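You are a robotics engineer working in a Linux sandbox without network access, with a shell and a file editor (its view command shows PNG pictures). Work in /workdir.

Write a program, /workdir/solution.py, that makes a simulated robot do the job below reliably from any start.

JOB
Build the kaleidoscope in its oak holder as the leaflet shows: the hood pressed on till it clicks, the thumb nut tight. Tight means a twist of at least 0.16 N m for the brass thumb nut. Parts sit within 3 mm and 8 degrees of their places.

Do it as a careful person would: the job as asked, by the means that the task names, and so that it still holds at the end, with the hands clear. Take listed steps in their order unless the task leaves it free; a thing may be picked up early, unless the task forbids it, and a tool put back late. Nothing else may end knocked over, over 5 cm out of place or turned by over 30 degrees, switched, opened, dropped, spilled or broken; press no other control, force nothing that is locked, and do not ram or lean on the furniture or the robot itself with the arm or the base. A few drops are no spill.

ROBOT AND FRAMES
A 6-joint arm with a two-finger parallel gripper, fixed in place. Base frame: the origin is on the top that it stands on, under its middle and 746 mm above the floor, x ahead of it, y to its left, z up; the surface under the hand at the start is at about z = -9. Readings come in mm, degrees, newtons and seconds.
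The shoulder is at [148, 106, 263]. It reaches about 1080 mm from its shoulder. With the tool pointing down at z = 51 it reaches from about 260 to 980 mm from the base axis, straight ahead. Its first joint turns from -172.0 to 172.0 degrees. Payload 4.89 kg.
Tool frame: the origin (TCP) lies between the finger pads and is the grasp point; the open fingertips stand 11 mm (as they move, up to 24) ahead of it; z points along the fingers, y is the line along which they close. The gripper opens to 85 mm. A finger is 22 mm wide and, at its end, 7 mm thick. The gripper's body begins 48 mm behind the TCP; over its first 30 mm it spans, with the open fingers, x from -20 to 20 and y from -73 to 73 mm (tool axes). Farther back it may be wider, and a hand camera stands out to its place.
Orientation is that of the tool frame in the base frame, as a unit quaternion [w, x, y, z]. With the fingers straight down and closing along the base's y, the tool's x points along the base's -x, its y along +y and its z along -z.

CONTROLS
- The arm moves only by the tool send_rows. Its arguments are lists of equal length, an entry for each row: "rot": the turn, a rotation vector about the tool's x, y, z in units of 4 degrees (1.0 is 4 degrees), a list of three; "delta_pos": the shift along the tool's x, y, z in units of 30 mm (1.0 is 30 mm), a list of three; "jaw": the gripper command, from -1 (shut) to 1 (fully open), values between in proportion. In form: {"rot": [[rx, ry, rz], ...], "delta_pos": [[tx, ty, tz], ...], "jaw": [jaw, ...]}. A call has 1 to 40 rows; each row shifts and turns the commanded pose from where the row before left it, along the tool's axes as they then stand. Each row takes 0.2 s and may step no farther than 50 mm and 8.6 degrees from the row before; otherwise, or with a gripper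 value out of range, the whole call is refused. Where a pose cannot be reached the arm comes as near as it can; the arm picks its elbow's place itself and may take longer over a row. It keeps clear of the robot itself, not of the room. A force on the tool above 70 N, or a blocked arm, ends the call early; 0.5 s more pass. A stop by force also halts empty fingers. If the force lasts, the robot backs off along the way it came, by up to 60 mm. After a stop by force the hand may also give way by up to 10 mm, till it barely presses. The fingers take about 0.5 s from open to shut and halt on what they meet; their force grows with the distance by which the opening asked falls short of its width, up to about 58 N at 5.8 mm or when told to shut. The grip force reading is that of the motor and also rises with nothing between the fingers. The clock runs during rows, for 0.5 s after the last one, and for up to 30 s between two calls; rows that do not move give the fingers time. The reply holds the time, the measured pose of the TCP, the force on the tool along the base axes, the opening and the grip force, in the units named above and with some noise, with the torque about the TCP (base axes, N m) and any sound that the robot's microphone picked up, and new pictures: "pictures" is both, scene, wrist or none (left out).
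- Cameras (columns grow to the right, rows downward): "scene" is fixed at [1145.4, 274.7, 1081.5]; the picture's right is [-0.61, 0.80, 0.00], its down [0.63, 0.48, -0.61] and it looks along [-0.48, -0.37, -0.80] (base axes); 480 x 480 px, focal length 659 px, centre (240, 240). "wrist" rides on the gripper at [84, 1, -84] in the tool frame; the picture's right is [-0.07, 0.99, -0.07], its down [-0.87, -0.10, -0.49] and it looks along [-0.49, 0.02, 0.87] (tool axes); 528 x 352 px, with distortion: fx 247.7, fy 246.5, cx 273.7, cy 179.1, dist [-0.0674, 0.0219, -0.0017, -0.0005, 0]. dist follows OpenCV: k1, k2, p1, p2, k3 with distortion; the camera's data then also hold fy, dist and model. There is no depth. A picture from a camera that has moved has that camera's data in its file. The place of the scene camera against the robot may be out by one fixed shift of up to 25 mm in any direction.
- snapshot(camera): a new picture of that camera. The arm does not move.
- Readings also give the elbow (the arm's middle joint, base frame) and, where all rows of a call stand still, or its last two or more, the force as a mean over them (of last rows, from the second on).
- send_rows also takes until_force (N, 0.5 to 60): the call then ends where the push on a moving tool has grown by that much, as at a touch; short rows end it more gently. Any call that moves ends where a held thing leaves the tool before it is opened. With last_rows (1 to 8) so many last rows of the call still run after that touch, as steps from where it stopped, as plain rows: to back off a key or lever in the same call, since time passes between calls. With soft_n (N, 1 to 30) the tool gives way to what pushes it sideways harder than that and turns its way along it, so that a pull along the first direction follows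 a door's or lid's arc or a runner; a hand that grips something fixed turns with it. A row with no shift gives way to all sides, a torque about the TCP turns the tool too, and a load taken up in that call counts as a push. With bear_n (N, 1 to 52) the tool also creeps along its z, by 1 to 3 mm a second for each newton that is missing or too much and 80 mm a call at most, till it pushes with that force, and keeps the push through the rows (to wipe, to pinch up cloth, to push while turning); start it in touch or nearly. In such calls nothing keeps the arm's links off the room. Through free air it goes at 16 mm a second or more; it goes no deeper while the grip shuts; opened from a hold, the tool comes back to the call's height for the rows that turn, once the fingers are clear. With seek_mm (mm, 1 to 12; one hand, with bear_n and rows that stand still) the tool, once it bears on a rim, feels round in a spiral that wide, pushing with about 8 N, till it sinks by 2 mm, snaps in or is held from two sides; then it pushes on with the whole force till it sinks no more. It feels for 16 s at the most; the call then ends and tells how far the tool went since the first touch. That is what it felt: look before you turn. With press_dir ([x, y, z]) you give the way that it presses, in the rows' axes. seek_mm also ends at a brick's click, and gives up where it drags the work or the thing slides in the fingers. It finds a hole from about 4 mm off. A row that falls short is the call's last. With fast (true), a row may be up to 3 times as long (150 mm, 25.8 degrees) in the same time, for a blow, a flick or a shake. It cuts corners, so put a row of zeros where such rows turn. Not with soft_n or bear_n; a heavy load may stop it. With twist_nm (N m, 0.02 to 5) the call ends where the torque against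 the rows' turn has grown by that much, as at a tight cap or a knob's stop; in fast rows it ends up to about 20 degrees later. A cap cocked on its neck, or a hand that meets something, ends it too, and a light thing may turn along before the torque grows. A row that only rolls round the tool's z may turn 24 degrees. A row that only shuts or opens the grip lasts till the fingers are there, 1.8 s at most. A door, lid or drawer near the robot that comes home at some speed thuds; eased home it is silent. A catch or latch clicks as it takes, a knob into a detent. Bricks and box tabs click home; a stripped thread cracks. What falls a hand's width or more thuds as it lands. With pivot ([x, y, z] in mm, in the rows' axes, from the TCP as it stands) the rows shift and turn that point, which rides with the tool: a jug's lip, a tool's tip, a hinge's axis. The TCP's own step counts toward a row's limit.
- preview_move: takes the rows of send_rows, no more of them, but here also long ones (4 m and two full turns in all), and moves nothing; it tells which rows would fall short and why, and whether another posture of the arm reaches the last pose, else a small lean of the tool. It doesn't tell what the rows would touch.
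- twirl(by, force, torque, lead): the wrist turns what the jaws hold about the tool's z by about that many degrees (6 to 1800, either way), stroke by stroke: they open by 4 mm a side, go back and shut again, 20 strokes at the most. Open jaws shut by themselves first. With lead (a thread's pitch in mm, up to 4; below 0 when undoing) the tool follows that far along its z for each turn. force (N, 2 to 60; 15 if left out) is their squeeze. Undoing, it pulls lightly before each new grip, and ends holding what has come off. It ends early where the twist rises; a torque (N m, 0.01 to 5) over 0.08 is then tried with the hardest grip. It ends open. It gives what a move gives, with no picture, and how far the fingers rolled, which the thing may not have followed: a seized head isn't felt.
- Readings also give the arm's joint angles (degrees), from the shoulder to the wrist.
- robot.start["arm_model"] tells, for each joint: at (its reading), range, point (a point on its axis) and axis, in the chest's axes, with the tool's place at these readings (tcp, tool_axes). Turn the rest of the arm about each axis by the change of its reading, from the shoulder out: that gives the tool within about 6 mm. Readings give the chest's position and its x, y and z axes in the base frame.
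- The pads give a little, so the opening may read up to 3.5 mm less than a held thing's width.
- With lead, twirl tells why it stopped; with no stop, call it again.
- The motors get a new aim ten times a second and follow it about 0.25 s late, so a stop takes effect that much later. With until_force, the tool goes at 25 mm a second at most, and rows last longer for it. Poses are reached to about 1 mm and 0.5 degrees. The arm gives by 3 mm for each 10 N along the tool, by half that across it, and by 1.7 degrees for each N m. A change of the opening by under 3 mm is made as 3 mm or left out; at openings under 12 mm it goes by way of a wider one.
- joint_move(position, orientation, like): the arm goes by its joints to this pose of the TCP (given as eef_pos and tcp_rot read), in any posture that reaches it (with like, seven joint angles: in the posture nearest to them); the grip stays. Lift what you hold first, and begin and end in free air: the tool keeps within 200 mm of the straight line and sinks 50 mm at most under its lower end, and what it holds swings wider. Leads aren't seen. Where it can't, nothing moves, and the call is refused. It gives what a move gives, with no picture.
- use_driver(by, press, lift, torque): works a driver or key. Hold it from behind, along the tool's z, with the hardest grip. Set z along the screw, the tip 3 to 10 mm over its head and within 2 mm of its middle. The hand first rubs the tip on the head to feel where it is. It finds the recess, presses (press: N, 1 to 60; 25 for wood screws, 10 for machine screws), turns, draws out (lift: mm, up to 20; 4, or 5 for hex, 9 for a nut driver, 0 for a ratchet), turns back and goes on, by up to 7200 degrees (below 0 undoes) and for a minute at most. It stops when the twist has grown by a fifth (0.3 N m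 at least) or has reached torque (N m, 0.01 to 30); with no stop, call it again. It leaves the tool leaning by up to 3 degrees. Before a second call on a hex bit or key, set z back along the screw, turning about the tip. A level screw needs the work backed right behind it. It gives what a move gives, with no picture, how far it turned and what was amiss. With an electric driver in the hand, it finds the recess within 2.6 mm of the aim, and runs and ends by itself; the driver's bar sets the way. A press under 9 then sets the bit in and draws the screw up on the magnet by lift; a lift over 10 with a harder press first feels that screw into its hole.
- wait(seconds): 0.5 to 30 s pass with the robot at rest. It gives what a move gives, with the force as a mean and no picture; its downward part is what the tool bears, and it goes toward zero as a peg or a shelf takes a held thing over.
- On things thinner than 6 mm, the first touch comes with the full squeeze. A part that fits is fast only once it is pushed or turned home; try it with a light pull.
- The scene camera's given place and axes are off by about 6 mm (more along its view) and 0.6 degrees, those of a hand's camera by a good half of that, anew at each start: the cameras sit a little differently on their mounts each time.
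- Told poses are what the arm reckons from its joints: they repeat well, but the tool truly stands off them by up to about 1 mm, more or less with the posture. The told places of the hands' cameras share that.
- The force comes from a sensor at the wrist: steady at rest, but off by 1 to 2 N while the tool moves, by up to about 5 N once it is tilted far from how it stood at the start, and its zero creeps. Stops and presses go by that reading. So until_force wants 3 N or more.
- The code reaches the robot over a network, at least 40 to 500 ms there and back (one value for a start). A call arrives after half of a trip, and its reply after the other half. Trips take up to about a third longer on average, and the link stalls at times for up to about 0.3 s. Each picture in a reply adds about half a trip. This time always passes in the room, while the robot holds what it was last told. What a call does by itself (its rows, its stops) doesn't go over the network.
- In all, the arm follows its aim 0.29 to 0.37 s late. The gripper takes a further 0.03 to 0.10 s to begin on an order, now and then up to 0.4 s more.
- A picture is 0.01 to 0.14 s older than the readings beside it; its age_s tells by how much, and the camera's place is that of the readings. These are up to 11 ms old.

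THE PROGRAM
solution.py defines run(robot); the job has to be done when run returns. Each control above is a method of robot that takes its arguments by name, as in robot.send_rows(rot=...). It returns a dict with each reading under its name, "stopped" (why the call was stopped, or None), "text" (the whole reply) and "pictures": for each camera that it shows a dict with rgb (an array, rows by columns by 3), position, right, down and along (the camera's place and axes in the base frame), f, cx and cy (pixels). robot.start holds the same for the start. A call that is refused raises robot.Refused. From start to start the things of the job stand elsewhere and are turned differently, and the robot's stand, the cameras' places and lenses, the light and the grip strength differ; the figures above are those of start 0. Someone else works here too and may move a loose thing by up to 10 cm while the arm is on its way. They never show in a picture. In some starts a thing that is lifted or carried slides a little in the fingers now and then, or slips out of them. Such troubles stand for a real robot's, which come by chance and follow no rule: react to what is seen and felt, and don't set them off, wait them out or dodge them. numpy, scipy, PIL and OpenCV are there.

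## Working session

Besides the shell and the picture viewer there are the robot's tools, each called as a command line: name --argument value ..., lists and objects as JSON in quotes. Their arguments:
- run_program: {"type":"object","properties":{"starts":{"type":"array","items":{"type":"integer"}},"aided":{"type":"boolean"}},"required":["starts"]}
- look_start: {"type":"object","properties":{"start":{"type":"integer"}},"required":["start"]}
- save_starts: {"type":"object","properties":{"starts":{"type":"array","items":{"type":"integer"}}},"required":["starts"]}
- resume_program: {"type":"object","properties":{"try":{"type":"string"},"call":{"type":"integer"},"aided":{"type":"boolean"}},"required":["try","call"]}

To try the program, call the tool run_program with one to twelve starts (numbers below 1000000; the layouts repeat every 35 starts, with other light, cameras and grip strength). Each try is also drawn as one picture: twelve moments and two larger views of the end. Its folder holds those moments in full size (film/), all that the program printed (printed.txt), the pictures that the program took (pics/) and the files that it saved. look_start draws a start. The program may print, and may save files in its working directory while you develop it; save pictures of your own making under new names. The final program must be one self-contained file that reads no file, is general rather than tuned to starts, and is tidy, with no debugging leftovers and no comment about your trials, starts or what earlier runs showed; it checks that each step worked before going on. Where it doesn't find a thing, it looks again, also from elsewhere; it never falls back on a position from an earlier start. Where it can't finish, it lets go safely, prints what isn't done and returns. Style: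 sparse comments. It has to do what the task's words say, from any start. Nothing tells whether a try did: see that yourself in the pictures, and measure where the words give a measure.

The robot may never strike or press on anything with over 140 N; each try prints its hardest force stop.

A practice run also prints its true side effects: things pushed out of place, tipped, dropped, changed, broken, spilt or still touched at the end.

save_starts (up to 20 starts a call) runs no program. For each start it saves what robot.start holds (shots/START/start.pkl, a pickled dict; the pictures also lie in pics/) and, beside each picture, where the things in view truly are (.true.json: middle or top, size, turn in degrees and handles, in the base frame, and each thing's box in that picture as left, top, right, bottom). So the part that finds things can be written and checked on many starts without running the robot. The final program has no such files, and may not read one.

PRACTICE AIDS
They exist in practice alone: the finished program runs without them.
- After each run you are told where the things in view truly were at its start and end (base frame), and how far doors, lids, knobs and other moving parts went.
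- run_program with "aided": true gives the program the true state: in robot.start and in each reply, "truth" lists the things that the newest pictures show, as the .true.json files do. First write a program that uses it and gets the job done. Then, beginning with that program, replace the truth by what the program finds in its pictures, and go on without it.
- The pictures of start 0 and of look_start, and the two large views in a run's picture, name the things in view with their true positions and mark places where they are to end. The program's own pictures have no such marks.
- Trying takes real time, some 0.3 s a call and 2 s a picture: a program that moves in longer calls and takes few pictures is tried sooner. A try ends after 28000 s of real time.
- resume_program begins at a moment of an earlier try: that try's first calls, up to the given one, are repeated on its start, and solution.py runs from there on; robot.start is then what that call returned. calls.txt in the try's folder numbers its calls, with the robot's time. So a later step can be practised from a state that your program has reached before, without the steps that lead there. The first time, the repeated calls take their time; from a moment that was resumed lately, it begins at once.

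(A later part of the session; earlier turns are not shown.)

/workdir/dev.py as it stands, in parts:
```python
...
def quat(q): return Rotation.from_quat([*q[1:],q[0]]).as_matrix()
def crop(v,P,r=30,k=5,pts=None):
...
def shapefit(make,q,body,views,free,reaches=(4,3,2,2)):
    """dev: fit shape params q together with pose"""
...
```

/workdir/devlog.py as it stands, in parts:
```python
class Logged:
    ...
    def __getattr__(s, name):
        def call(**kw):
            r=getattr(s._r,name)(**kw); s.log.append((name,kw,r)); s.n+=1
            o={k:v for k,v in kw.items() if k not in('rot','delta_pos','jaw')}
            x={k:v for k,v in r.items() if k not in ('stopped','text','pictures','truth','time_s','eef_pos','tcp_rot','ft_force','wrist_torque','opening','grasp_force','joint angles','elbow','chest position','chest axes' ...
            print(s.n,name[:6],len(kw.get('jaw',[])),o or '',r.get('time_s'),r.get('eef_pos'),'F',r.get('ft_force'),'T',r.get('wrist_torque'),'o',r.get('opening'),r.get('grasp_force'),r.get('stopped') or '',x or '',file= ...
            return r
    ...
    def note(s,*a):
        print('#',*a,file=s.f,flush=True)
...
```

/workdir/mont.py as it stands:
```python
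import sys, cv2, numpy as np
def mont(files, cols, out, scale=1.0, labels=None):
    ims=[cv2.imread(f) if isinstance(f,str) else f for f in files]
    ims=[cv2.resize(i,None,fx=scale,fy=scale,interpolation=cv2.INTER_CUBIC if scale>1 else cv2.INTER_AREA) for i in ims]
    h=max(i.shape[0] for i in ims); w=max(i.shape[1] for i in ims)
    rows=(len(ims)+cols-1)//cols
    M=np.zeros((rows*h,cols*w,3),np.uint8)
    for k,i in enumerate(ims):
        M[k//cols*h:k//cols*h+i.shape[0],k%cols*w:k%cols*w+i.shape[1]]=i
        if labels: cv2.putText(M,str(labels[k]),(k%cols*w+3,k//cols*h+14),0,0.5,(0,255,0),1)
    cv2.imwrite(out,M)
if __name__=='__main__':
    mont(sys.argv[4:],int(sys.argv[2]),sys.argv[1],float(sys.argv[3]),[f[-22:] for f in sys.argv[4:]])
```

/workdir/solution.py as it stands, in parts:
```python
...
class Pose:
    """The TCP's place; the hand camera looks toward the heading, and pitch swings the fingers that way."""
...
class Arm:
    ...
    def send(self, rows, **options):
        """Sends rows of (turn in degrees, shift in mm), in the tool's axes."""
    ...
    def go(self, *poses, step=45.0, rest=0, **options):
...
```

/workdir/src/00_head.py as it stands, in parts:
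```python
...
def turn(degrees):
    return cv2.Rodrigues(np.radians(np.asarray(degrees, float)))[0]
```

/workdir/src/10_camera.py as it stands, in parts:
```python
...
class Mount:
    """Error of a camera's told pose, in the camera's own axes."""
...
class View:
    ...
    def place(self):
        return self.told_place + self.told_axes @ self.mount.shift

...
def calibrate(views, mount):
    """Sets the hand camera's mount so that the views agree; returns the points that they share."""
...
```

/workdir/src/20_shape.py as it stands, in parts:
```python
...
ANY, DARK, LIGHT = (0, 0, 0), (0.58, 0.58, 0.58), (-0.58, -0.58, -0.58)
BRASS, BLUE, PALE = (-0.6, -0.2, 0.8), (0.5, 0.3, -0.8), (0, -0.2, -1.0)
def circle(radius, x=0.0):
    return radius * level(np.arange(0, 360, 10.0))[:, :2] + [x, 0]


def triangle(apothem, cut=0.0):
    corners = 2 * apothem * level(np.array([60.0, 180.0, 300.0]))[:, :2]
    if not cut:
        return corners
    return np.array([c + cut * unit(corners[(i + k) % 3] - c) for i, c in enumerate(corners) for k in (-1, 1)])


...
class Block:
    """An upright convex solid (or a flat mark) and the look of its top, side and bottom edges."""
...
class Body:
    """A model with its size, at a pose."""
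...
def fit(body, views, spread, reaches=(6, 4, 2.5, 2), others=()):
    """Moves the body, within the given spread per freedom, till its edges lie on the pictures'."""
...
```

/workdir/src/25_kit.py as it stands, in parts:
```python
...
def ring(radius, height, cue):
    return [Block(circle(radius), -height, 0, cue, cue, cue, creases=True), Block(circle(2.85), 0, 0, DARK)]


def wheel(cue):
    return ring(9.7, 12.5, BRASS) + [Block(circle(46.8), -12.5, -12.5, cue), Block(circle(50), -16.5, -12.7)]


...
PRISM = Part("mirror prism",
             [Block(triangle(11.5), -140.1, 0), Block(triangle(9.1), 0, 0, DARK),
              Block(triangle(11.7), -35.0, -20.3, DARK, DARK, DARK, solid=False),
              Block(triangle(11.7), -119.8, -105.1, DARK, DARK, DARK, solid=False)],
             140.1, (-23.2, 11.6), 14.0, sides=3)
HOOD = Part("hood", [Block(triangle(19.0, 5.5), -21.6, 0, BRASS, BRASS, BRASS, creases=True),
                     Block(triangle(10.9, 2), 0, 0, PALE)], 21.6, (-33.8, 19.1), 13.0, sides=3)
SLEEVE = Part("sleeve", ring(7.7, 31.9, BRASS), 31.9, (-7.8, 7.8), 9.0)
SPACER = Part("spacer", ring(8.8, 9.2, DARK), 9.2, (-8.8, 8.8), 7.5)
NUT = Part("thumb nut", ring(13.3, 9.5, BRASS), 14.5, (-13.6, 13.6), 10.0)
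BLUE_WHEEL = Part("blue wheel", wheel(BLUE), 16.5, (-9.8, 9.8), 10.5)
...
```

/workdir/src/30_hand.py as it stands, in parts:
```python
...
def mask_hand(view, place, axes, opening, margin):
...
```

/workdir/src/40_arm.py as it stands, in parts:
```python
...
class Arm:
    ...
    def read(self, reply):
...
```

```bash
cd /workdir; grep -E "^#|until|bear|twirl|sound|stop|^[a-z]" runs/005_start16/trace.txt | grep -vE "^(chest|elbow|joint|tcp_rot|time_s|eef_pos|ft_force|wrist_t|opening|grasp_f)" | cut -c1-330
```

```text
# barrel [ 573.09 -339.16  127.83] [0.95 0.95 0.92] [0.95 0.95 0.92] 0.7691105511430785 -96.4177476227813
# tip [ 569.88 -367.76  193.02]
# ===== mirror prism
# part [ 703.12 -388.42  124.08] [ 5.12 -0.42  1.08] 0.7623339562489141
# r0 [ 0.01  5.35 10.83] w 32.94210144813725
# inhand [ 2.06 -0.15 -1.68] [ 0.   -0.57  0.  ] 0.8953078547464081
# inhand [ 1.91 -0.35 -2.02] [ 0.   -0.51  0.  ] 0.9148660484522141
# inhand [ 2.05 -0.17 -1.77] [-0.   -0.67 -0.  ] 0.8754447073909141
# top above rim /h 144.36721093277004 xy err [-0.05  0.44]
23 send_r 33 {'until_force': 6} 52.5 [568.9, -341.2, 150.4] F [0.4, 0.5, 1.4] T [-0.07, 0.02, 0.0] o 33.1 36.3 stopped in row 28: the force on the tool changed by as much as was asked; the commanded pose now lies on the row's line, as far along as the tool got {'stopped in row 28': "the force on the tool changed by as much as wa
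# top above rim /h 12.785783084630276 xy err [0.55 0.04]
# top above rim /h 12.785783084630276 xy err [ 0.45 -0.06]
# ===== brass end hood
# part [ 828.4  -371.27   14.77] [ 3.4   5.73 -0.23] 0.8681062516739957
# r0 [0.43 6.61 9.35] w 50.07578064961094
# inhand [ 0.3   0.91 -0.21] [-0.   -0.62 -0.  ] 0.812368062269236
# inhand [0.33 0.3  0.19] [-0.   -0.31 -0.  ] 0.8686828178574677
# inhand [0.92 0.25 2.53] [0.   0.88 0.  ] 0.8607193815230728
# top above rim /h 34.9824344288663 xy err [ 0.23 -0.09]
43 send_r 21 {'until_force': 6} 86.3 [567.5, -342.2, 154.1] F [0.4, 0.2, 1.1] T [-0.11, -0.02, 0.02] o 50.4 36.6 stopped in row 5: the force on the tool changed by as much as was asked; the commanded pose now lies on the row's line, as far along as the tool got {'stopped in row 5': "the force on the tool changed by as much as wa
# top above rim /h 18.42583092479572 xy err [0.53 0.11]
# top above rim /h 18.42583092479572 xy err [0.53 0.11]
45 send_r 10 {'bear_n': 50, 'pictures': 'wrist'} 90.2 [568.1, -344.2, 144.8] F [-7.7, 4.0, 41.1] T [-0.02, 0.09, 0.08] o 50.4 38.5  {'mean force': [-5.72, 3.63, 35.15], 'heard': 'snap'}
# top above rim /h 8.295803780857828 xy err [ 1.13 -1.89]
# time_s: 90.2
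mean force: [-5.72, 3.63, 35.15]
heard: snap
# ===== long brass sleeve
# part [ 582.38 -253.5    23.78] [-0.62 -0.5  -0.22] 0.7617358444369561
51 send_r 5  102.4 [607.9, -260.3, 69.2] F [1.7, 0.9, 0.9] T [-0.08, 0.13, 0.01] o 44.3 0.0 stopped in row 3: the force on the tool passed its limit at 78 N (the readings are from after the stop); the commanded pose is now the measured one {'stops so far': '1, the hardest at 78 N', 'stopped in row 3': 'the force on the tool pass
52 send_r 5  104.2 [585.4, -253.0, 40.1] F [0.8, 0.6, -0.8] T [-0.09, 0.1, 0.01] o 44.3 0.0  {'stops so far': '1, the hardest at 78 N'}
53 send_r 2  105.4 [582.9, -253.2, 40.1] F [0.4, 0.5, -0.3] T [-0.08, 0.05, 0.0] o 44.6 0.0  {'stops so far': '1, the hardest at 78 N'}
54 send_r 2  106.6 [581.9, -253.5, 40.0] F [0.7, 0.4, 0.1] T [-0.06, 0.09, 0.0] o 44.3 0.1  {'stops so far': '1, the hardest at 78 N'}
55 send_r 1 {'pictures': 'wrist'} 107.7 [581.9, -253.5, 39.9] F [0.6, 0.1, -0.2] T [-0.03, 0.07, -0.02] o 44.3 0.1  {'mean force': [0.63, 0.4, 0.08], 'stops so far': '1, the hardest at 78 N'}
56 send_r 2  110.0 [581.9, -253.5, 39.9] F [0.6, 0.3, -0.2] T [-0.05, 0.1, 0.0] o 14.8 30.8  {'mean force': [0.62, 0.13, 0.12], 'stops so far': '1, the hardest at 78 N'}
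57 send_r 1 {'pictures': 'wrist'} 111.0 [581.9, -253.4, 39.9] F [0.5, 0.0, 0.1] T [-0.01, 0.08, -0.01] o 14.8 30.6  {'mean force': [0.67, 0.06, 0.09], 'stops so far': '1, the hardest at 78 N'}
# r0 [-0.42  0.21 16.12] w 14.767148925027046
# inhand [-0.27 -0.31 -0.06] [ 0.   -0.73 -0.  ] 0.8027232309572088
58 send_r 5 {'pictures': 'wrist'} 112.9 [583.0, -254.1, 69.9] F [-0.1, 0.3, -1.0] T [-0.05, -0.02, -0.01] o 14.8 30.8  {'mean force': [0.0, 0.65, -0.7], 'stops so far': '1, the hardest at 78 N'}
# inhand [-0.01 -0.08  0.02] [ 0.  -0.3  0. ] 0.8243992212724587
59 send_r 13 {'pictures': 'wrist'} 116.4 [570.4, -367.2, 243.0] F [0.7, 0.1, -0.1] T [-0.02, 0.11, 0.0] o 14.8 31.0  {'mean force': [0.58, 0.26, -0.33], 'stops so far': '1, the hardest at 78 N'}
# inhand [-0.03 -0.03  0.12] [-0.   -0.07 -0.  ] 0.8602189677140768
60 send_r 2  117.7 [569.1, -367.4, 242.8] F [0.7, 0.9, -0.5] T [-0.13, 0.1, -0.01] o 14.8 30.3  {'stops so far': '1, the hardest at 78 N'}
61 send_r 2  118.9 [569.6, -368.4, 241.7] F [0.6, 1.1, -0.4] T [-0.15, 0.08, 0.02] o 14.8 31.2  {'stops so far': '1, the hardest at 78 N'}
62 send_r 2  120.1 [569.6, -368.3, 242.4] F [0.8, 0.7, -0.8] T [-0.11, 0.12, 0.02] o 14.8 30.5  {'stops so far': '1, the hardest at 78 N'}
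63 send_r 1 {'pictures': 'wrist'} 121.1 [569.6, -368.3, 242.3] F [0.6, 0.6, -0.7] T [-0.09, 0.1, 0.01] o 14.8 30.9  {'mean force': [0.69, 0.62, -0.85], 'stops so far': '1, the hardest at 78 N'}
# top above rim /h 107.12307930940686 xy err [ 0.16 -0.41]
64 send_r 21 {'until_force': 6} 125.6 [570.1, -368.4, 163.8] F [0.1, 0.5, 1.1] T [-0.06, -0.04, 0.01] o 14.8 30.9 stopped in row 19: the force on the tool changed by as much as was asked; the commanded pose now lies on the row's line, as far along as the tool got {'stops so far': '1, the hardest at 78 N', 'stopped in row 19': "t
# top above rim /h 21.616936212726657 xy err [ 0.66 -0.51]
65 send_r 1 {'pictures': 'wrist'} 126.6 [570.1, -368.4, 163.9] F [0.3, 0.6, 0.5] T [-0.1, -0.04, 0.01] o 14.8 30.7  {'mean force': [0.43, 0.55, 0.79], 'stops so far': '1, the hardest at 78 N'}
# top above rim /h 21.725861235779746 xy err [ 0.66 -0.51]
66 send_r 2  128.3 [570.1, -368.4, 163.8] F [0.0, 0.6, 0.1] T [-0.09, -0.01, 0.0] o 26.6 0.0  {'mean force': [0.06, 0.55, 0.27], 'stops so far': '1, the hardest at 78 N'}
67 send_r 1 {'pictures': 'wrist'} 129.3 [570.1, -368.4, 163.8] F [0.2, 0.8, 0.3] T [-0.11, 0.03, 0.0] o 26.6 0.0  {'mean force': [-0.11, 0.59, 0.06], 'stops so far': '1, the hardest at 78 N'}
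68 send_r 6 {'pictures': 'wrist'} 131.4 [569.9, -368.4, 232.6] F [0.3, 1.4, -0.7] T [-0.2, 0.04, -0.02] o 26.6 0.0  {'mean force': [0.34, 1.31, -0.45], 'stops so far': '1, the hardest at 78 N'}
# ===== blue glass wheel
69 send_r 15 {'pictures': 'wrist'} 135.3 [519.0, -221.6, 60.5] F [-0.1, 0.4, 0.1] T [-0.07, -0.01, 0.0] o 49.0 0.1  {'mean force': [0.61, 0.33, -0.25], 'stops so far': '1, the hardest at 78 N'}
70 send_r 4 {'pictures': 'wrist'} 137.0 [469.9, -189.6, 40.3] F [0.6, 0.3, -0.6] T [-0.04, 0.09, 0.0] o 49.0 0.1  {'mean force': [0.33, 0.52, -0.58], 'stops so far': '1, the hardest at 78 N'}
# part [ 469.95 -188.63    9.86] [-0.05  0.37 -0.14] 0.8184843724547235
71 send_r 3  138.6 [469.5, -188.7, 24.3] F [0.6, 0.9, 0.0] T [-0.12, 0.09, 0.02] o 49.0 0.1  {'stops so far': '1, the hardest at 78 N'}
72 send_r 2  139.8 [470.5, -188.4, 24.4] F [0.4, 1.1, -0.6] T [-0.17, 0.05, 0.0] o 49.0 0.1  {'stops so far': '1, the hardest at 78 N'}
73 send_r 2  141.0 [469.5, -188.6, 24.4] F [0.4, 0.8, -0.5] T [-0.11, 0.05, 0.0] o 49.0 0.1  {'stops so far': '1, the hardest at 78 N'}
74 send_r 2  142.2 [470.3, -188.3, 25.1] F [0.3, 0.1, -0.4] T [-0.02, 0.03, 0.01] o 49.0 0.0  {'stops so far': '1, the hardest at 78 N'}
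75 send_r 1 {'pictures': 'wrist'} 143.2 [470.2, -188.3, 25.1] F [0.2, 0.5, -0.1] T [-0.08, 0.02, 0.0] o 49.0 0.1  {'mean force': [0.36, 0.72, -0.31], 'stops so far': '1, the hardest at 78 N'}
76 send_r 2  144.9 [470.3, -188.3, 25.2] F [0.0, 0.0, 0.4] T [-0.06, 0.03, 0.0] o 18.0 29.1  {'mean force': [-0.03, 0.42, 0.3], 'stops so far': '1, the hardest at 78 N'}
77 send_r 1 {'pictures': 'wrist'} 145.9 [470.3, -188.3, 25.2] F [-0.1, -0.2, 0.2] T [0.06, 0.03, 0.0] o 18.0 29.0  {'mean force': [-0.01, 0.09, 0.23], 'stops so far': '1, the hardest at 78 N'}
# r0 [ 0.07 -0.36 15.34] w 18.553597367341673
# inhand [ 0.41  0.07 -0.59] [-0.   -0.01 -0.  ] 0.903053640763779
78 send_r 4 {'pictures': 'wrist'} 147.6 [469.5, -188.8, 54.3] F [0.4, 0.6, -2.0] T [-0.1, 0.06, -0.02] o 18.0 29.1  {'mean force': [0.1, 0.66, -1.81], 'stops so far': '1, the hardest at 78 N'}
# inhand [ 0.12  0.52 -0.47] [ 0.   -0.16  0.  ] 0.8684627249919611
79 send_r 15 {'pictures': 'wrist'} 149.0 [469.6, -188.8, 151.3] F [-0.1, 0.8, -1.0] T [-0.1, -0.01, -0.02] o 14.4 0.1 stopped in row 4: the held thing left the tool; the commanded pose is now the measured one {'stops so far': '1, the hardest at 78 N', 'stopped in row 4': 'the held thing left the tool; the commanded pose is now t
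# inhand [-1.25 -0.11  0.55] [0.   0.12 0.  ] 0.10377242195490817
80 send_r 23  154.5 [569.6, -367.5, 227.3] F [0.3, 0.8, -0.6] T [-0.12, 0.04, -0.02] o 14.0 0.0  {'stops so far': '1, the hardest at 78 N'}
81 send_r 2  155.8 [569.7, -367.3, 227.5] F [0.0, 0.8, -0.7] T [-0.13, 0.0, -0.02] o 14.4 0.1  {'stops so far': '1, the hardest at 78 N'}
82 send_r 2  157.0 [570.5, -366.8, 227.7] F [0.0, 1.0, -0.6] T [-0.14, 0.0, -0.01] o 14.0 0.0  {'stops so far': '1, the hardest at 78 N'}
83 send_r 1 {'pictures': 'wrist'} 158.0 [570.5, -366.8, 227.7] F [-0.2, 1.2, -0.4] T [-0.16, -0.03, -0.01] o 14.0 0.1  {'mean force': [-0.08, 0.98, -0.39], 'stops so far': '1, the hardest at 78 N'}
# top above rim /h 92.06977823817863 xy err [0.5  0.49]
84 send_r 21 {'until_force': 6} 161.8 [571.2, -368.1, 165.6] F [0.3, 0.4, 1.4] T [-0.06, 0.05, 0.01] o 14.0 0.0 stopped in row 15: the force on the tool changed by as much as was asked; the commanded pose now lies on the row's line, as far along as the tool got {'stops so far': '1, the hardest at 78 N', 'stopped in row 15': "the
# top above rim /h 24.427338922206108 xy err [ 1.2  -0.81]
85 send_r 1 {'pictures': 'wrist'} 162.8 [570.7, -367.0, 165.6] F [0.2, 0.5, 0.0] T [-0.06, 0.02, 0.01] o 14.4 0.0  {'mean force': [0.17, 0.4, 0.47], 'stops so far': '1, the hardest at 78 N'}
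# top above rim /h 24.427338922206108 xy err [0.7  0.29]
86 send_r 2  164.3 [570.8, -367.0, 165.6] F [0.0, 0.5, 0.1] T [-0.08, 0.02, -0.01] o 29.9 0.0  {'mean force': [0.01, 0.41, 0.09], 'stops so far': '1, the hardest at 78 N'}
87 send_r 1 {'pictures': 'wrist'} 165.3 [570.8, -367.0, 165.6] F [-0.1, 0.5, 0.2] T [-0.07, -0.02, 0.0] o 29.9 0.0  {'mean force': [0.1, 0.43, 0.18], 'stops so far': '1, the hardest at 78 N'}
88 send_r 6 {'pictures': 'wrist'} 167.4 [570.1, -367.1, 233.0] F [0.6, 0.7, -1.6] T [-0.1, 0.09, -0.01] o 30.2 0.1  {'mean force': [0.39, 0.64, -1.01], 'stops so far': '1, the hardest at 78 N'}
# ===== black spacer
89 send_r 14 {'pictures': 'wrist'} 171.2 [771.2, -302.8, 52.6] F [-0.1, 0.9, -0.3] T [-0.14, -0.02, 0.01] o 47.2 0.0  {'mean force': [0.76, 0.44, -0.67], 'stops so far': '1, the hardest at 78 N'}
90 send_r 4 {'pictures': 'wrist'} 172.8 [720.8, -271.0, 33.4] F [0.6, 0.3, -0.1] T [-0.03, 0.07, 0.01] o 47.2 0.0  {'mean force': [0.24, 0.52, -0.37], 'stops so far': '1, the hardest at 78 N'}
# part [ 720.74 -270.46    3.72] [-0.26  0.54  0.72] 0.8022575215216592
91 send_r 3  174.3 [721.0, -271.1, 20.6] F [0.3, 0.3, -0.1] T [-0.04, 0.05, 0.0] o 47.2 0.0  {'stops so far': '1, the hardest at 78 N'}
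92 send_r 2  175.6 [720.9, -270.1, 21.8] F [0.2, 0.5, 0.1] T [-0.07, 0.02, -0.01] o 47.2 0.0  {'stops so far': '1, the hardest at 78 N'}
93 send_r 2  176.8 [720.9, -270.0, 20.7] F [-0.1, 0.8, -0.3] T [-0.11, -0.02, 0.02] o 47.2 0.0  {'stops so far': '1, the hardest at 78 N'}
94 send_r 2  178.0 [719.9, -271.1, 21.5] F [0.6, 0.9, -0.7] T [-0.13, 0.08, -0.01] o 47.2 0.1  {'stops so far': '1, the hardest at 78 N'}
95 send_r 1 {'pictures': 'wrist'} 179.0 [719.9, -270.9, 21.6] F [0.7, 0.7, -0.6] T [-0.1, 0.1, -0.01] o 47.2 0.1  {'mean force': [0.61, 0.83, -0.49], 'stops so far': '1, the hardest at 78 N'}
96 send_r 2  181.2 [719.9, -270.9, 21.7] F [0.9, 0.7, 0.0] T [-0.08, 0.13, -0.01] o 15.8 22.8  {'mean force': [0.67, 0.81, -0.1], 'stops so far': '1, the hardest at 78 N'}
97 send_r 1 {'pictures': 'wrist'} 182.2 [719.9, -271.0, 21.7] F [0.5, 1.0, 0.0] T [-0.15, 0.09, 0.0] o 15.8 22.7  {'mean force': [0.66, 0.83, -0.16], 'stops so far': '1, the hardest at 78 N'}
# r0 [-0.36  0.97 17.98] w 16.660373146184362
# inhand [ 0.12 -1.18  0.24] [ 0.   -0.33  0.  ] 0.6552944752746569
98 send_r 4 {'pictures': 'wrist'} 183.9 [721.4, -270.8, 51.3] F [0.4, 1.3, -0.7] T [-0.19, 0.04, -0.01] o 15.8 23.2  {'mean force': [-0.06, 0.99, -0.69], 'stops so far': '1, the hardest at 78 N'}
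# inhand [ 0.22 -1.23  0.62] [ 0.   -0.74  0.  ] 0.5819614482467657
99 send_r 15 {'pictures': 'wrist'} 187.8 [568.6, -367.9, 223.5] F [0.0, 0.0, 0.4] T [-0.02, 0.0, 0.01] o 15.8 23.2  {'mean force': [0.38, 0.35, -0.15], 'stops so far': '1, the hardest at 78 N'}
# inhand [-0.02 -1.23  0.51] [-0.   -0.07 -0.  ] 0.6822355262301978
100 send_r 2  189.1 [570.1, -367.2, 223.3] F [0.8, 0.5, -0.3] T [-0.08, 0.11, 0.01] o 15.8 22.2  {'stops so far': '1, the hardest at 78 N'}
101 send_r 2  190.3 [569.1, -367.1, 223.6] F [0.9, 0.6, -0.5] T [-0.09, 0.1, 0.0] o 15.8 23.0  {'stops so far': '1, the hardest at 78 N'}
102 send_r 2  191.5 [570.2, -368.0, 223.3] F [0.2, 0.7, 0.0] T [-0.1, 0.03, -0.01] o 15.8 23.2  {'stops so far': '1, the hardest at 78 N'}
103 send_r 1 {'pictures': 'wrist'} 192.5 [570.1, -368.0, 223.2] F [0.0, 0.9, 0.0] T [-0.13, 0.0, -0.02] o 15.8 23.3  {'mean force': [0.21, 0.74, 0.03], 'stops so far': '1, the hardest at 78 N'}
# top above rim /h 84.29389326831166 xy err [ 0.55 -0.54]
104 send_r 21 {'until_force': 6} 194.4 [570.2, -368.2, 208.1] F [-0.1, 0.6, 0.5] T [-0.07, 0.02, -0.01] o 15.8 22.9 stopped in row 6: the force on the tool changed by as much as was asked; the commanded pose now lies on the row's line, as far along as the tool got {'stops so far': '1, the hardest at 78 N', 'stopped in row 6': "t
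# top above rim /h 67.8462147872942 xy err [ 0.65 -0.74]
105 send_r 1 {'pictures': 'wrist'} 195.4 [570.1, -368.1, 208.1] F [0.4, 0.3, 0.2] T [-0.01, 0.05, 0.0] o 15.8 22.7  {'mean force': [0.3, 0.34, 0.12], 'stops so far': '1, the hardest at 78 N'}
# top above rim /h 67.8462147872942 xy err [ 0.55 -0.64]
106 send_r 2  196.9 [570.2, -368.0, 208.1] F [0.2, 0.3, -0.5] T [-0.05, 0.04, -0.01] o 29.2 0.1  {'mean force': [0.29, 0.18, -0.18], 'stops so far': '1, the hardest at 78 N'}
107 send_r 1 {'pictures': 'wrist'} 197.9 [570.1, -368.0, 208.1] F [0.1, 0.1, 0.0] T [-0.02, 0.02, -0.02] o 29.2 0.2  {'mean force': [0.27, 0.12, -0.19], 'stops so far': '1, the hardest at 78 N'}
108 send_r 4 {'pictures': 'wrist'} 199.6 [570.0, -367.9, 233.1] F [0.1, -0.1, -0.3] T [0.01, 0.02, -0.01] o 29.2 0.3  {'mean force': [-0.08, 0.42, -0.15], 'stops so far': '1, the hardest at 78 N'}
# ===== red glass wheel
109 send_r 17 {'pictures': 'wrist'} 203.9 [437.6, -447.0, 59.9] F [0.0, 0.2, -0.1] T [-0.03, 0.0, 0.01] o 49.3 0.2  {'mean force': [0.48, -0.23, -0.39], 'stops so far': '1, the hardest at 78 N'}
110 send_r 4 {'pictures': 'wrist'} 205.6 [403.6, -397.4, 40.1] F [0.4, 0.0, -0.6] T [-0.01, 0.04, 0.0] o 49.3 0.1  {'mean force': [0.16, 0.46, -0.53], 'stops so far': '1, the hardest at 78 N'}
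# part [ 405.1  -397.11    9.67] [ 1.1  -0.11 -0.33] 0.046381541534232254
111 send_r 3  207.1 [405.1, -397.1, 24.3] F [-0.2, 0.9, 0.7] T [-0.12, -0.03, 0.0] o 49.3 0.1  {'stops so far': '1, the hardest at 78 N'}
112 send_r 1 {'pictures': 'wrist'} 208.1 [405.0, -397.1, 24.3] F [0.0, 0.7, 0.6] T [-0.11, 0.0, 0.01] o 49.3 0.1  {'mean force': [0.12, 0.75, 0.46], 'stops so far': '1, the hardest at 78 N'}
113 send_r 2  210.0 [405.0, -397.1, 24.3] F [0.2, 1.0, 0.7] T [-0.15, 0.03, 0.0] o 15.1 0.1  {'mean force': [0.12, 0.74, 0.44], 'stops so far': '1, the hardest at 78 N'}
114 send_r 1 {'pictures': 'wrist'} 211.0 [405.0, -397.1, 24.3] F [0.3, 1.0, 0.2] T [-0.13, 0.05, 0.01] o 15.1 0.0  {'mean force': [0.18, 0.8, 0.41], 'stops so far': '1, the hardest at 78 N'}
# r0 [-0.06  0.14 14.63] w 18.553597367341673
# inhand [ 0.69 -0.13  0.54] [-0.   -0.07 -0.  ] 0.07238388299758435
115 send_r 5 {'pictures': 'wrist'} 212.9 [405.0, -397.0, 54.2] F [0.6, 0.6, -0.9] T [-0.1, 0.08, -0.02] o 15.1 0.0  {'mean force': [0.51, 0.86, -0.86], 'stops so far': '1, the hardest at 78 N'}
# inhand [-0.65 -0.1  -0.67] [ 0.    0.03 -0.  ] 0.03378826687780944
116 send_r 16 {'pictures': 'wrist'} 217.0 [570.2, -367.3, 227.4] F [0.6, 0.8, -0.1] T [-0.11, 0.08, -0.01] o 15.1 0.0  {'mean force': [0.64, 0.67, -0.5], 'stops so far': '1, the hardest at 78 N'}
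# inhand [ 0.27 -0.18  1.54] [ 0.    0.19 -0.  ] 0.05759088534099836
117 send_r 2  218.3 [569.6, -368.0, 226.3] F [0.5, 1.5, 0.2] T [-0.22, 0.07, 0.0] o 15.1 0.1  {'stops so far': '1, the hardest at 78 N'}
118 send_r 2  219.5 [569.7, -367.9, 227.5] F [0.5, 1.3, 0.2] T [-0.19, 0.07, 0.0] o 15.1 0.1  {'stops so far': '1, the hardest at 78 N'}
119 send_r 2  220.7 [569.8, -367.8, 226.2] F [0.8, 0.4, 0.2] T [-0.06, 0.11, -0.01] o 15.1 0.0  {'stops so far': '1, the hardest at 78 N'}
120 send_r 1 {'pictures': 'wrist'} 221.7 [569.8, -367.8, 226.2] F [0.6, 0.6, 0.2] T [-0.1, 0.08, -0.01] o 15.1 0.0  {'mean force': [0.81, 0.49, 0.12], 'stops so far': '1, the hardest at 78 N'}
# top above rim /h 91.20649580934074 xy err [-0.02 -0.09]
121 send_r 21 {'until_force': 6} 225.1 [570.4, -368.0, 174.4] F [-0.1, 0.7, 0.8] T [-0.05, -0.01, -0.01] o 15.1 0.2 stopped in row 13: the force on the tool changed by as much as was asked; the commanded pose now lies on the row's line, as far along as the tool got {'stops so far': '1, the hardest at 78 N', 'stopped in row 13': 
# top above rim /h 34.78333386783712 xy err [ 0.58 -0.29]
122 send_r 1 {'pictures': 'wrist'} 226.1 [570.3, -367.5, 174.3] F [0.6, 0.8, -0.3] T [-0.1, 0.06, 0.0] o 15.1 0.0  {'mean force': [0.28, 0.68, 0.21], 'stops so far': '1, the hardest at 78 N'}
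# top above rim /h 34.67440884478403 xy err [0.48 0.21]
123 send_r 2  227.6 [570.3, -367.5, 174.3] F [0.5, 0.4, -0.6] T [-0.06, 0.06, 0.01] o 31.3 0.0  {'mean force': [0.34, 0.69, -0.38], 'stops so far': '1, the hardest at 78 N'}
124 send_r 1 {'pictures': 'wrist'} 228.7 [570.3, -367.6, 174.3] F [0.5, 0.5, -0.5] T [-0.07, 0.06, 0.0] o 31.3 0.0  {'mean force': [0.37, 0.64, -0.44], 'stops so far': '1, the hardest at 78 N'}
125 send_r 5 {'pictures': 'wrist'} 230.6 [569.9, -367.6, 232.6] F [0.2, 0.9, -1.0] T [-0.13, 0.03, -0.02] o 31.3 0.0  {'mean force': [0.06, 0.94, -0.66], 'stops so far': '1, the hardest at 78 N'}
# ===== brass thumb nut
126 send_r 16 {'pictures': 'wrist'} 234.7 [526.0, -457.5, 58.9] F [0.4, 0.7, 0.4] T [-0.11, 0.05, 0.01] o 56.2 0.0  {'mean force': [0.83, 0.28, -0.31], 'stops so far': '1, the hardest at 78 N'}
127 send_r 4 {'pictures': 'wrist'} 236.3 [488.7, -410.4, 38.5] F [0.6, 0.9, -0.2] T [-0.15, 0.06, -0.01] o 56.2 0.1  {'mean force': [0.39, 0.82, -0.33], 'stops so far': '1, the hardest at 78 N'}
# part [ 488.96 -409.86    8.46] [-0.04  0.14  0.46] 0.8457357408440741
128 send_r 3  237.8 [488.9, -410.5, 23.1] F [0.7, 0.5, 0.5] T [-0.09, 0.11, 0.0] o 56.2 0.1  {'stops so far': '1, the hardest at 78 N'}
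129 send_r 2  239.1 [489.3, -409.0, 23.1] F [0.3, 0.7, 0.0] T [-0.11, 0.03, -0.01] o 56.2 0.2  {'stops so far': '1, the hardest at 78 N'}
130 send_r 2  240.3 [488.8, -410.2, 23.1] F [0.3, 0.3, 0.3] T [-0.04, 0.05, 0.0] o 56.2 0.0  {'stops so far': '1, the hardest at 78 N'}
131 send_r 2  241.5 [488.4, -409.7, 23.9] F [0.7, 0.8, 0.2] T [-0.12, 0.09, 0.01] o 56.2 0.0  {'stops so far': '1, the hardest at 78 N'}
132 send_r 1 {'pictures': 'wrist'} 242.5 [488.4, -409.7, 23.9] F [0.1, 1.2, -0.2] T [-0.19, 0.01, 0.0] o 56.2 0.2  {'mean force': [0.54, 0.79, -0.04], 'stops so far': '1, the hardest at 78 N'}
133 send_r 2  244.0 [488.4, -409.8, 24.0] F [-0.2, 0.5, 1.8] T [-0.04, -0.03, 0.0] o 25.2 28.1  {'mean force': [0.27, 0.99, 0.87], 'stops so far': '1, the hardest at 78 N'}
134 send_r 1 {'pictures': 'wrist'} 245.0 [488.4, -409.8, 24.0] F [0.3, 1.0, 1.5] T [-0.15, 0.03, 0.0] o 25.2 29.1  {'mean force': [0.39, 0.82, 1.71], 'stops so far': '1, the hardest at 78 N'}
# r0 [-0.46  0.27 15.54] w 25.747849407739466
# inhand [ 1.83  0.1  -1.86] [0.   0.31 0.  ] 0.9340348261574994
135 send_r 4 {'pictures': 'wrist'} 246.7 [489.4, -409.7, 52.8] F [0.4, 0.6, -1.3] T [-0.09, 0.06, -0.02] o 25.2 28.8  {'mean force': [0.26, 0.76, -1.09], 'stops so far': '1, the hardest at 78 N'}
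# inhand [ 1.51 -0.31 -1.22] [ 0.    0.48 -0.  ] 0.9144694653165053
136 send_r 15 {'pictures': 'wrist'} 250.6 [569.4, -367.7, 225.7] F [0.3, 1.0, -0.1] T [-0.13, 0.05, 0.0] o 24.8 25.8  {'mean force': [0.68, 0.55, -0.36], 'stops so far': '1, the hardest at 78 N'}
# inhand [ 1.27 -0.35 -0.99] [-0.    0.32  0.  ] 0.8887812107144871
137 send_r 1 {'pictures': 'wrist'} 251.7 [569.4, -367.7, 225.8] F [0.4, 0.9, -0.2] T [-0.13, 0.07, 0.0] o 24.8 24.9  {'mean force': [0.51, 0.7, -0.06], 'stops so far': '1, the hardest at 78 N'}
# top above rim /h 89.77857324944961 xy err [-0.03 -0.08]
138 send_r 21 {'until_force': 6} 253.4 [570.0, -367.9, 215.9] F [0.7, 0.4, 0.0] T [-0.35, -0.02, -0.02] o 24.8 24.6 stopped in row 5: the force on the tool changed by as much as was asked; the commanded pose now lies on the row's line, as far along as the tool got {'stops so far': '1, the hardest at 78 N', 'stopped in row 5': "t
# top above rim /h 78.99499596719312 xy err [ 0.57 -0.28]
139 send_r 1 {'pictures': 'wrist'} 254.4 [570.1, -368.1, 215.9] F [0.2, 0.5, -0.3] T [-0.38, -0.02, -0.02] o 24.8 24.2  {'mean force': [0.31, 0.44, -0.47], 'stops so far': '1, the hardest at 78 N'}
# top above rim /h 78.99499596719312 xy err [ 0.67 -0.48]
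140 twirl 0 {'by': 1800, 'force': 20, 'torque': 0.22, 'lead': 1.0} 320.4 [568.2, -368.3, 213.3] F [0.5, 0.4, -0.3] T [-0.06, 0.06, -0.01] o 37.1 0.0  {'mean force': [0.51, 0.58, -0.24], 'stops so far': '1, the hardest at 78 N', 'fingers rolled': 1090.0, 'strokes': 7}
# top above rim /h 76.16294536781264 xy err [-1.23 -0.68]
# time_s: 320.4
mean force: [0.51, 0.58, -0.24]
stops so far: 1, the hardest at 78 N
fingers rolled: 1090.0
strokes: 7
141 twirl 0 {'by': 1800, 'force': 20, 'torque': 0.22, 'lead': 1.0} 390.5 [569.9, -368.3, 212.0] F [1.1, 0.7, -1.1] T [-0.1, 0.15, 0.0] o 36.0 0.1 the twist at the wrist rose to the torque asked for {'mean force': [0.89, 0.78, -0.96], 'stops so far': '1, the hardest at 78 N', 'fingers rolled': 771.0, 'strokes': 7}
# top above rim /h 74.74692006812238 xy err [ 0.47 -0.68]
# time_s: 390.5
mean force: [0.89, 0.78, -0.96]
stops so far: 1, the hardest at 78 N
fingers rolled: 771.0
strokes: 7
stopped: the twist at the wrist rose to the torque asked for
142 send_r 2  391.7 [569.9, -368.3, 212.1] F [1.1, 0.6, -1.0] T [-0.09, 0.15, -0.01] o 38.9 0.0  {'mean force': [0.92, 0.83, -0.94], 'stops so far': '1, the hardest at 78 N'}
143 send_r 1 {'pictures': 'wrist'} 392.7 [569.9, -368.3, 212.1] F [0.9, 0.8, -1.3] T [-0.12, 0.11, 0.0] o 38.9 0.0  {'mean force': [0.91, 0.78, -0.93], 'stops so far': '1, the hardest at 78 N'}
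144 send_r 4 {'pictures': 'wrist'} 394.4 [569.5, -368.0, 233.3] F [0.5, 1.1, -1.3] T [-0.16, 0.06, -0.02] o 38.9 0.0  {'mean force': [0.35, 1.05, -1.41], 'stops so far': '1, the hardest at 78 N'}
145 send_r 8 {'pictures': 'wrist'} 396.8 [510.5, -331.3, 202.7] F [1.8, 1.9, 0.7] T [-0.19, 0.19, -0.26] o 38.9 0.0  {'mean force': [1.77, 2.21, 1.32], 'stops so far': '1, the hardest at 78 N'}
146 send_r 3  398.5 [510.6, -330.6, 330.0] F [2.1, 1.5, -0.3] T [-0.22, 0.12, -0.24] o 38.9 0.0  {'stops so far': '1, the hardest at 78 N'}
```

```bash
cd /workdir
sed -i "s/ and not k.startswith('joints allow')}/ and not k.startswith(('joints allow','stop','mean f'))}/; s/r.get('stopped') or ''/(r.get('stopped') or '')[:70]/" devlog.py
cat >> dev.py <<'E'
def runviews(run,ncal=9):
    L=pickle.load(open(f'/workdir/runs/{run}/log.pkl','rb')); m=Mount(); V={}
    for i,(n,kw,r) in enumerate(L):
        if 'eef_pos' in r: last=r
        if i and 'wrist' in (r.get('pictures') or {}):
            v=View(r['pictures']['wrist'],m); v.hand=(np.array(last['eef_pos']),quat(last['tcp_rot']),last['opening']); mask_hand(v,*v.hand,7); V[i]=v
    calibrate(list(V.values())[:ncal],m)
    for v in V.values(): mask_hand(v,*v.hand,.5)
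    return L,V
E
python3 - <<'E'
exec(open('dev.py').read())
L,V=runviews('005_start16'); print(list(V))
ks=[k for k in (17,18,22,24,27,36,42,45,48,57,63,65,68,77,79,97,103,105,134,137,139,144,145) if k in V]
mont([crop(V[k],V[k].hand[0]+V[k].hand[1]@[0,0,30],75,2) for k in ks],6,'tmp/a.png',1,ks)
E
```

```text
[2, 3, 4, 5, 6, 7, 8, 9, 10, 11, 12, 14, 16, 17, 18, 22, 24, 26, 27, 28, 29, 34, 36, 37, 38, 42, 44, 45, 47, 48, 49, 50, 55, 57, 58, 59, 63, 65, 67, 68, 69, 70, 75, 77, 78, 79, 83, 85, 87, 88, 89, 90, 95, 97, 98, 99, 103, 105, 107, 108, 109, 110, 112, 114, 115, 116, 120, 122, 124, 125, 126, 127, 132, 134, 135, 136, 137, 139, 143, 144, 145]
```

View /workdir/tmp/a.png

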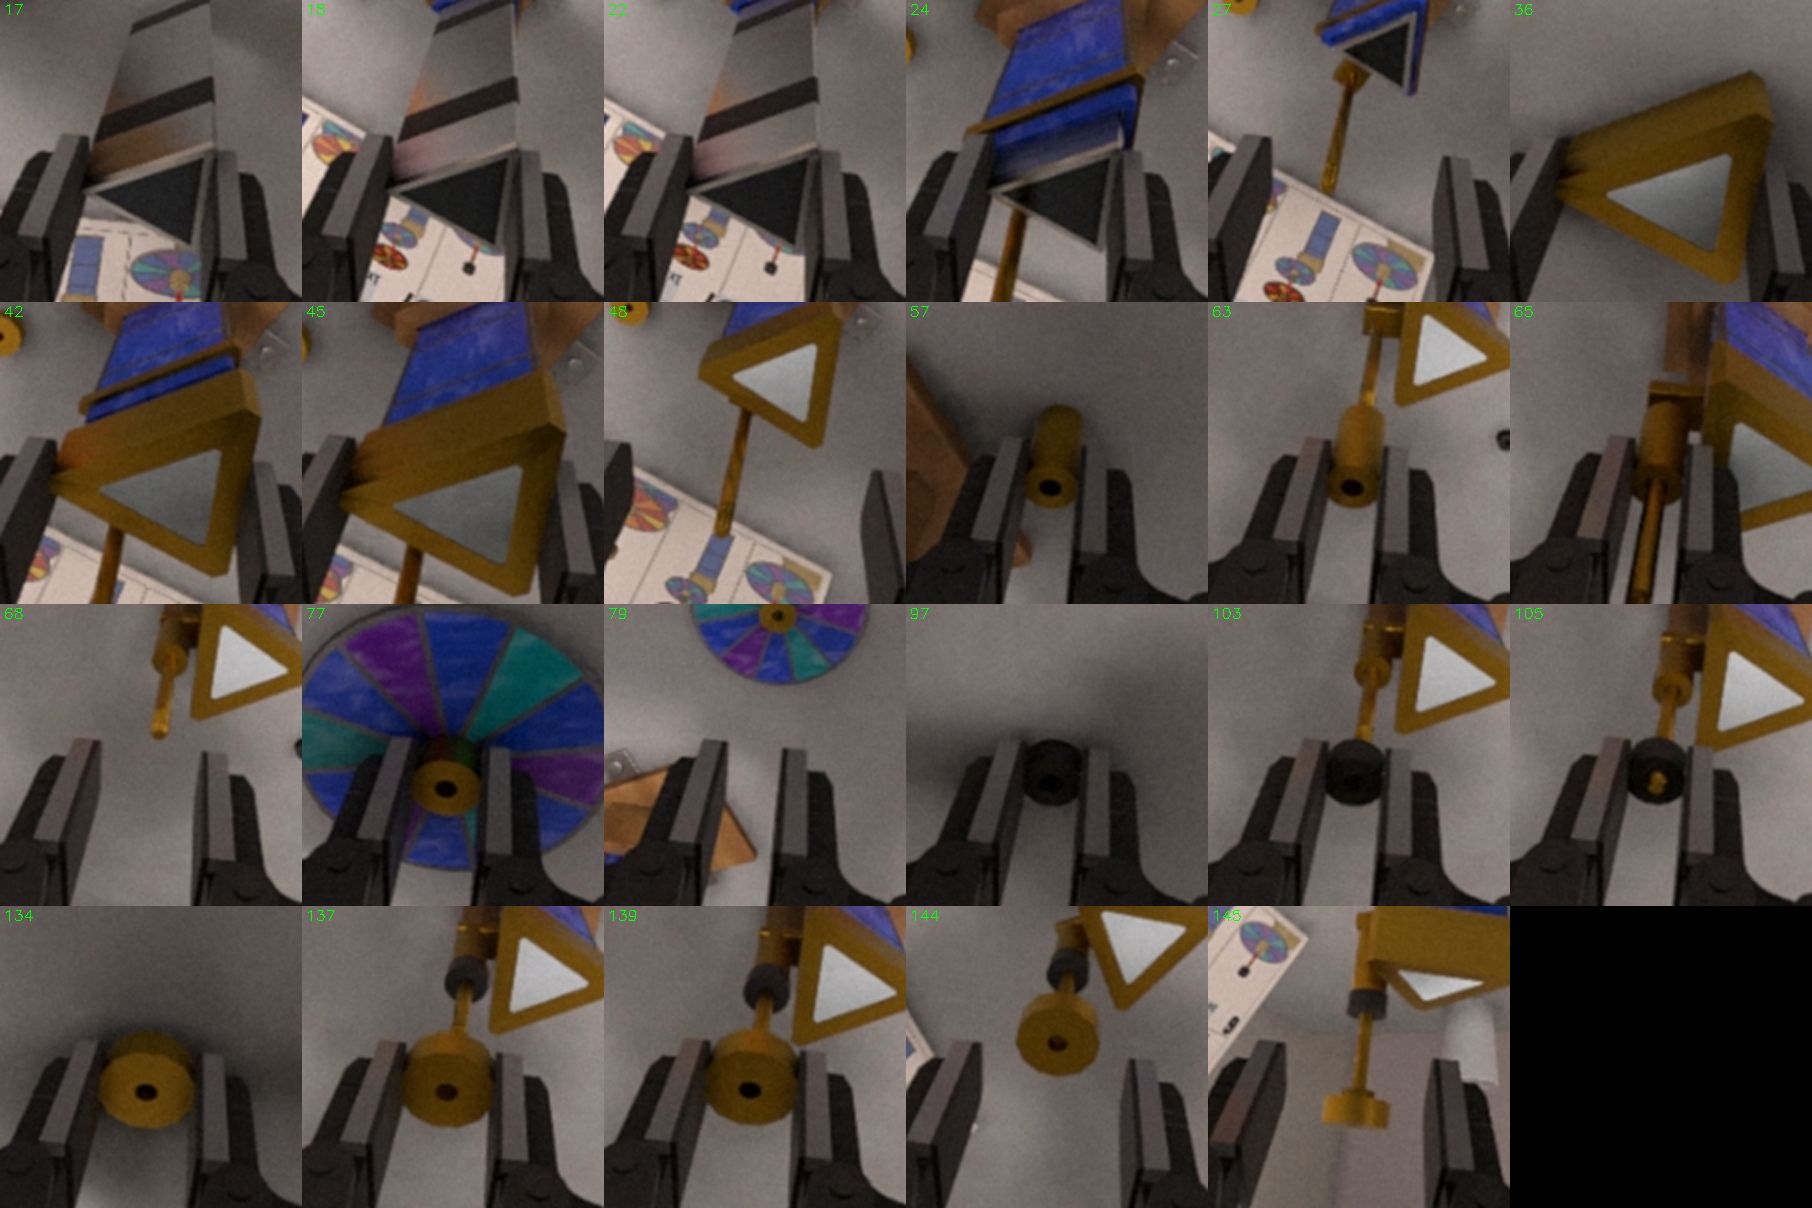

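```bash
cd /workdir; cat > t3.py <<'E'
exec(open('dev.py').read())
L,V=runviews('005_start16'); S=np.array([.947,.947,.918]); rim=127.83
def rg(cue): return lambda q:[Block(circle(q[0]),-q[2],0,cue,cue,cue,creases=True),Block(circle(q[1]),0,0,DARK)]
M={'prism':(lambda q:[Block(triangle(11),-140.1,0,None,None),Block(triangle(q[1]),0,0,DARK),Block(triangle(q[0]),q[3],q[2],DARK,DARK,DARK,solid=False),Block(triangle(q[0]),q[5],q[4],DARK,DARK,DARK,solid=False)],[11.7,9.1,-20.3,-35,-105,-120],PRISM,[703.12,-388.42,124.08],(11,12,14)),
'hood':(lambda q:[Block(triangle(q[0],q[1]),-q[3],0,BRASS,BRASS,BRASS,creases=True),Block(triangle(q[2],2),q[4],q[4],PALE)],[19,5.5,11,21.6,0.3],HOOD,[828.4,-371.27,14.77],(28,29,34)),
'sleeve':(rg(BRASS),[7.8,3,31.9],SLEEVE,[582.38,-253.5,23.78],(49,50,55)),'spacer':(rg(DARK),[8.8,3,9.2],SPACER,[720.74,-270.46,3.72],(89,90,95)),'nut':(rg(BRASS),[13.5,3,10],NUT,[488.96,-409.86,8.46],(126,127,132)),
'wheel':(lambda q:[Block(circle(q[0]),q[2],0,BRASS,None,None,creases=True),Block(circle(q[1]),0,0,DARK),Block(circle(q[3]),q[2],q[2],BLUE)],[9.7,3,-12.5,46.8],BLUE_WHEEL,[469.95,-188.63,9.86],(69,70,75))}
for n,(mk,q0,part,P,ks) in M.items():
    W=[V[k] for k in ks]
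    b=max((fit(Body(mk(q0),S,np.array(P),turn([0,0,y])),W,[1,1,1,0,0,10*bool(part.sides),0,0]) for y in (range(0,120,15) if part.sides else [0])),key=lambda b:b.match)
    for WW in (W,W+[V[k] for k in range(2,11)]):
        q,b,m=shapefit(mk,q0,b,WW,[1,1,1,0,0,1,0,0],(3,2,2)); print(n,q,b.place,round(m,2),'foot',round(b.place[2]-part.height*S[2],2))
for part,P,ks in ((PRISM,[573.09,-339.16,139],(26,27)),(HOOD,[573.09,-339.16,140],(47,48)),(SLEEVE,[569.88,-367.76,142.6],(67,68,88)),(NUT,[569.88,-367.76,195],(143,144,145))):
    b=fit(Body(part.blocks,S,np.array(P,float),turn([0,0,-96.4])),[V[k] for k in ks],[2,2,3,0,0,2*bool(part.sides),0,0]); print(part.name,b.place-P,(b.place[2]-rim)/S[2],b.yaw,b.match)
E
python3 t3.py
```

```text
Traceback (most recent call last):
  File "/workdir/t3.py", line 12, in <module>
    q,b,m=shapefit(mk,q0,b,WW,[1,1,1,0,0,1,0,0],(3,2,2)); print(n,q,b.place,round(m,2),'foot',round(b.place[2]-part.height*S[2],2))
          ~~~~~~~~^^^^^^^^^^^^^^^^^^^^^^^^^^^^^^^^^^^^^^
  File "<string>", line 33, in shapefit
IndexError: index 124 is out of bounds for axis 0 with size 124
```

```bash
cd /workdir; sed -i 's/-105,-120\]/-105.1,-119.8]/; s/\[13.5,3,10\]/[13.5,3,9.7]/; s/-12.5,46.8/-12.4,46.8/' t3.py; python3 t3.py
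```

```text
prism [  11.77    9.2   -21.75  -37.05 -106.19 -121.02] [ 703.13 -388.75  123.56] 0.85 foot -5.05
prism [  11.79    9.23  -21.53  -36.54 -105.49 -120.3 ] [ 703.04 -388.64  123.77] 0.84 foot -4.84
hood [19.09  4.77 10.87 21.29 -0.33] [ 828.48 -371.31   14.68] 0.87 foot -5.15
hood [19.05  5.01 10.91 20.62 -0.04] [ 828.36 -371.21   14.81] 0.82 foot -5.02
sleeve [ 7.62  3.09 31.49] [ 582.33 -253.42   24.2 ] 0.8 foot -5.09
sleeve [ 7.63  2.93 31.07] [ 582.35 -253.27   24.45] 0.76 foot -4.84
spacer [8.74 3.16 9.15] [ 720.68 -270.57    3.63] 0.81 foot -4.81
spacer [8.67 3.03 8.83] [ 720.6  -270.4     4.04] 0.84 foot -4.4
nut [13.46  3.02 10.1 ] [ 489.04 -410.02    8.15] 0.87 foot -5.16
nut [13.33  2.83  9.53] [ 489.   -409.66    8.4 ] 0.85 foot -4.91
wheel [  9.88   3.03 -12.78  47.21] [ 470.12 -188.8     9.66] 0.9 foot -5.49
wheel [  9.85   2.91 -12.67  47.  ] [ 470.08 -188.57    9.97] 0.91 foot -5.18
mirror prism [-0.64  1.17 -0.14] 12.013930864636759 -95.99141736053947 0.47635472957598757
hood [ 0.23 -0.3   0.53] 13.834281325983113 -96.58652342785226 0.7501444111956058
sleeve [ 0.09  0.58 -0.81] 15.201994118810877 -96.4 0.4578225345625812
thumb nut [-0.3  -0.65  0.53] 73.74632100911587 -96.4 0.7475624990191719
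```

```bash
cd /workdir
python3 - <<'E'
s=open('src/25_kit.py').read()
s=s.replace("triangle(9.1)","triangle(9.22)").replace("triangle(11.7), -35.0, -20.3","triangle(11.78), -36.9, -21.7").replace("triangle(11.7), -119.8, -105.1","triangle(11.78), -120.7, -105.8")
s=s.replace("triangle(19.0, 5.5)","triangle(19.08, 4.9)").replace("ring(7.7, 31.9","ring(7.65, 31.6").replace("ring(8.8, 9.2","ring(8.74, 9.1").replace("ring(13.3, 9.5, BRASS)","ring(13.45, 10.1, BRASS)").replace("circle(2.85)","circle(3.03)")
s=s.replace("ring(9.7, 12.5, BRASS) + [Block(circle(46.8), -12.5, -12.5, cue), Block(circle(50), -16.5, -12.7)]","[Block(circle(9.87), -12.7, 0, BRASS, creases=True), Block(circle(3.03), 0, 0, DARK),\n            Block(circle(47.1), -12.7, -12.7, cue), Block(circle(50), -16.5, -12.8)]")
open('src/25_kit.py','w').write(s)
E
cat > exp2.py <<'E'

def run(robot):
    arm=Arm(robot)
    arm.go(Pose(np.array([620,-130.,380]),0.),rest=2)
    def meas():
        P=[]
        for i in range(4): arm.send([[0]*6]); P.append(arm.place)
        return np.mean(P,0)
    cmd=meas()
    for d in [(0,0,-10)]*4+[(0,0,10)]*3+[(0,0,-2)]*3+[(.3,0,0)]*5+[(-.3,0,0)]*4+[(0,.3,0)]*4+[(0,-.3,0)]*4+[(0,0,-.03)]*3+[(0,0,-30),(10,0,0),(-10,0,0),(0,10,0),(0,-10,0),(0,10,0),(0,-10,0)]:
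        d=np.array(d,float); arm.send([[0,0,0,-d[0],d[1],-d[2]]]); e=arm.place-cmd-d; cmd=cmd+d
        note(d,e,meas()-cmd,round(arm.pose.heading,2),round(arm.pose.pitch,2))
    for k in range(6):
        d=np.array([0,0,-10.]); arm.send([[0,0,0,0,0,2.5]]*4,until_force=6); cmd=cmd+d; note('uf',meas()-cmd)
E
cat src/*.py exp2.py devlog.py > solution.py
```

```text
(no output)
```

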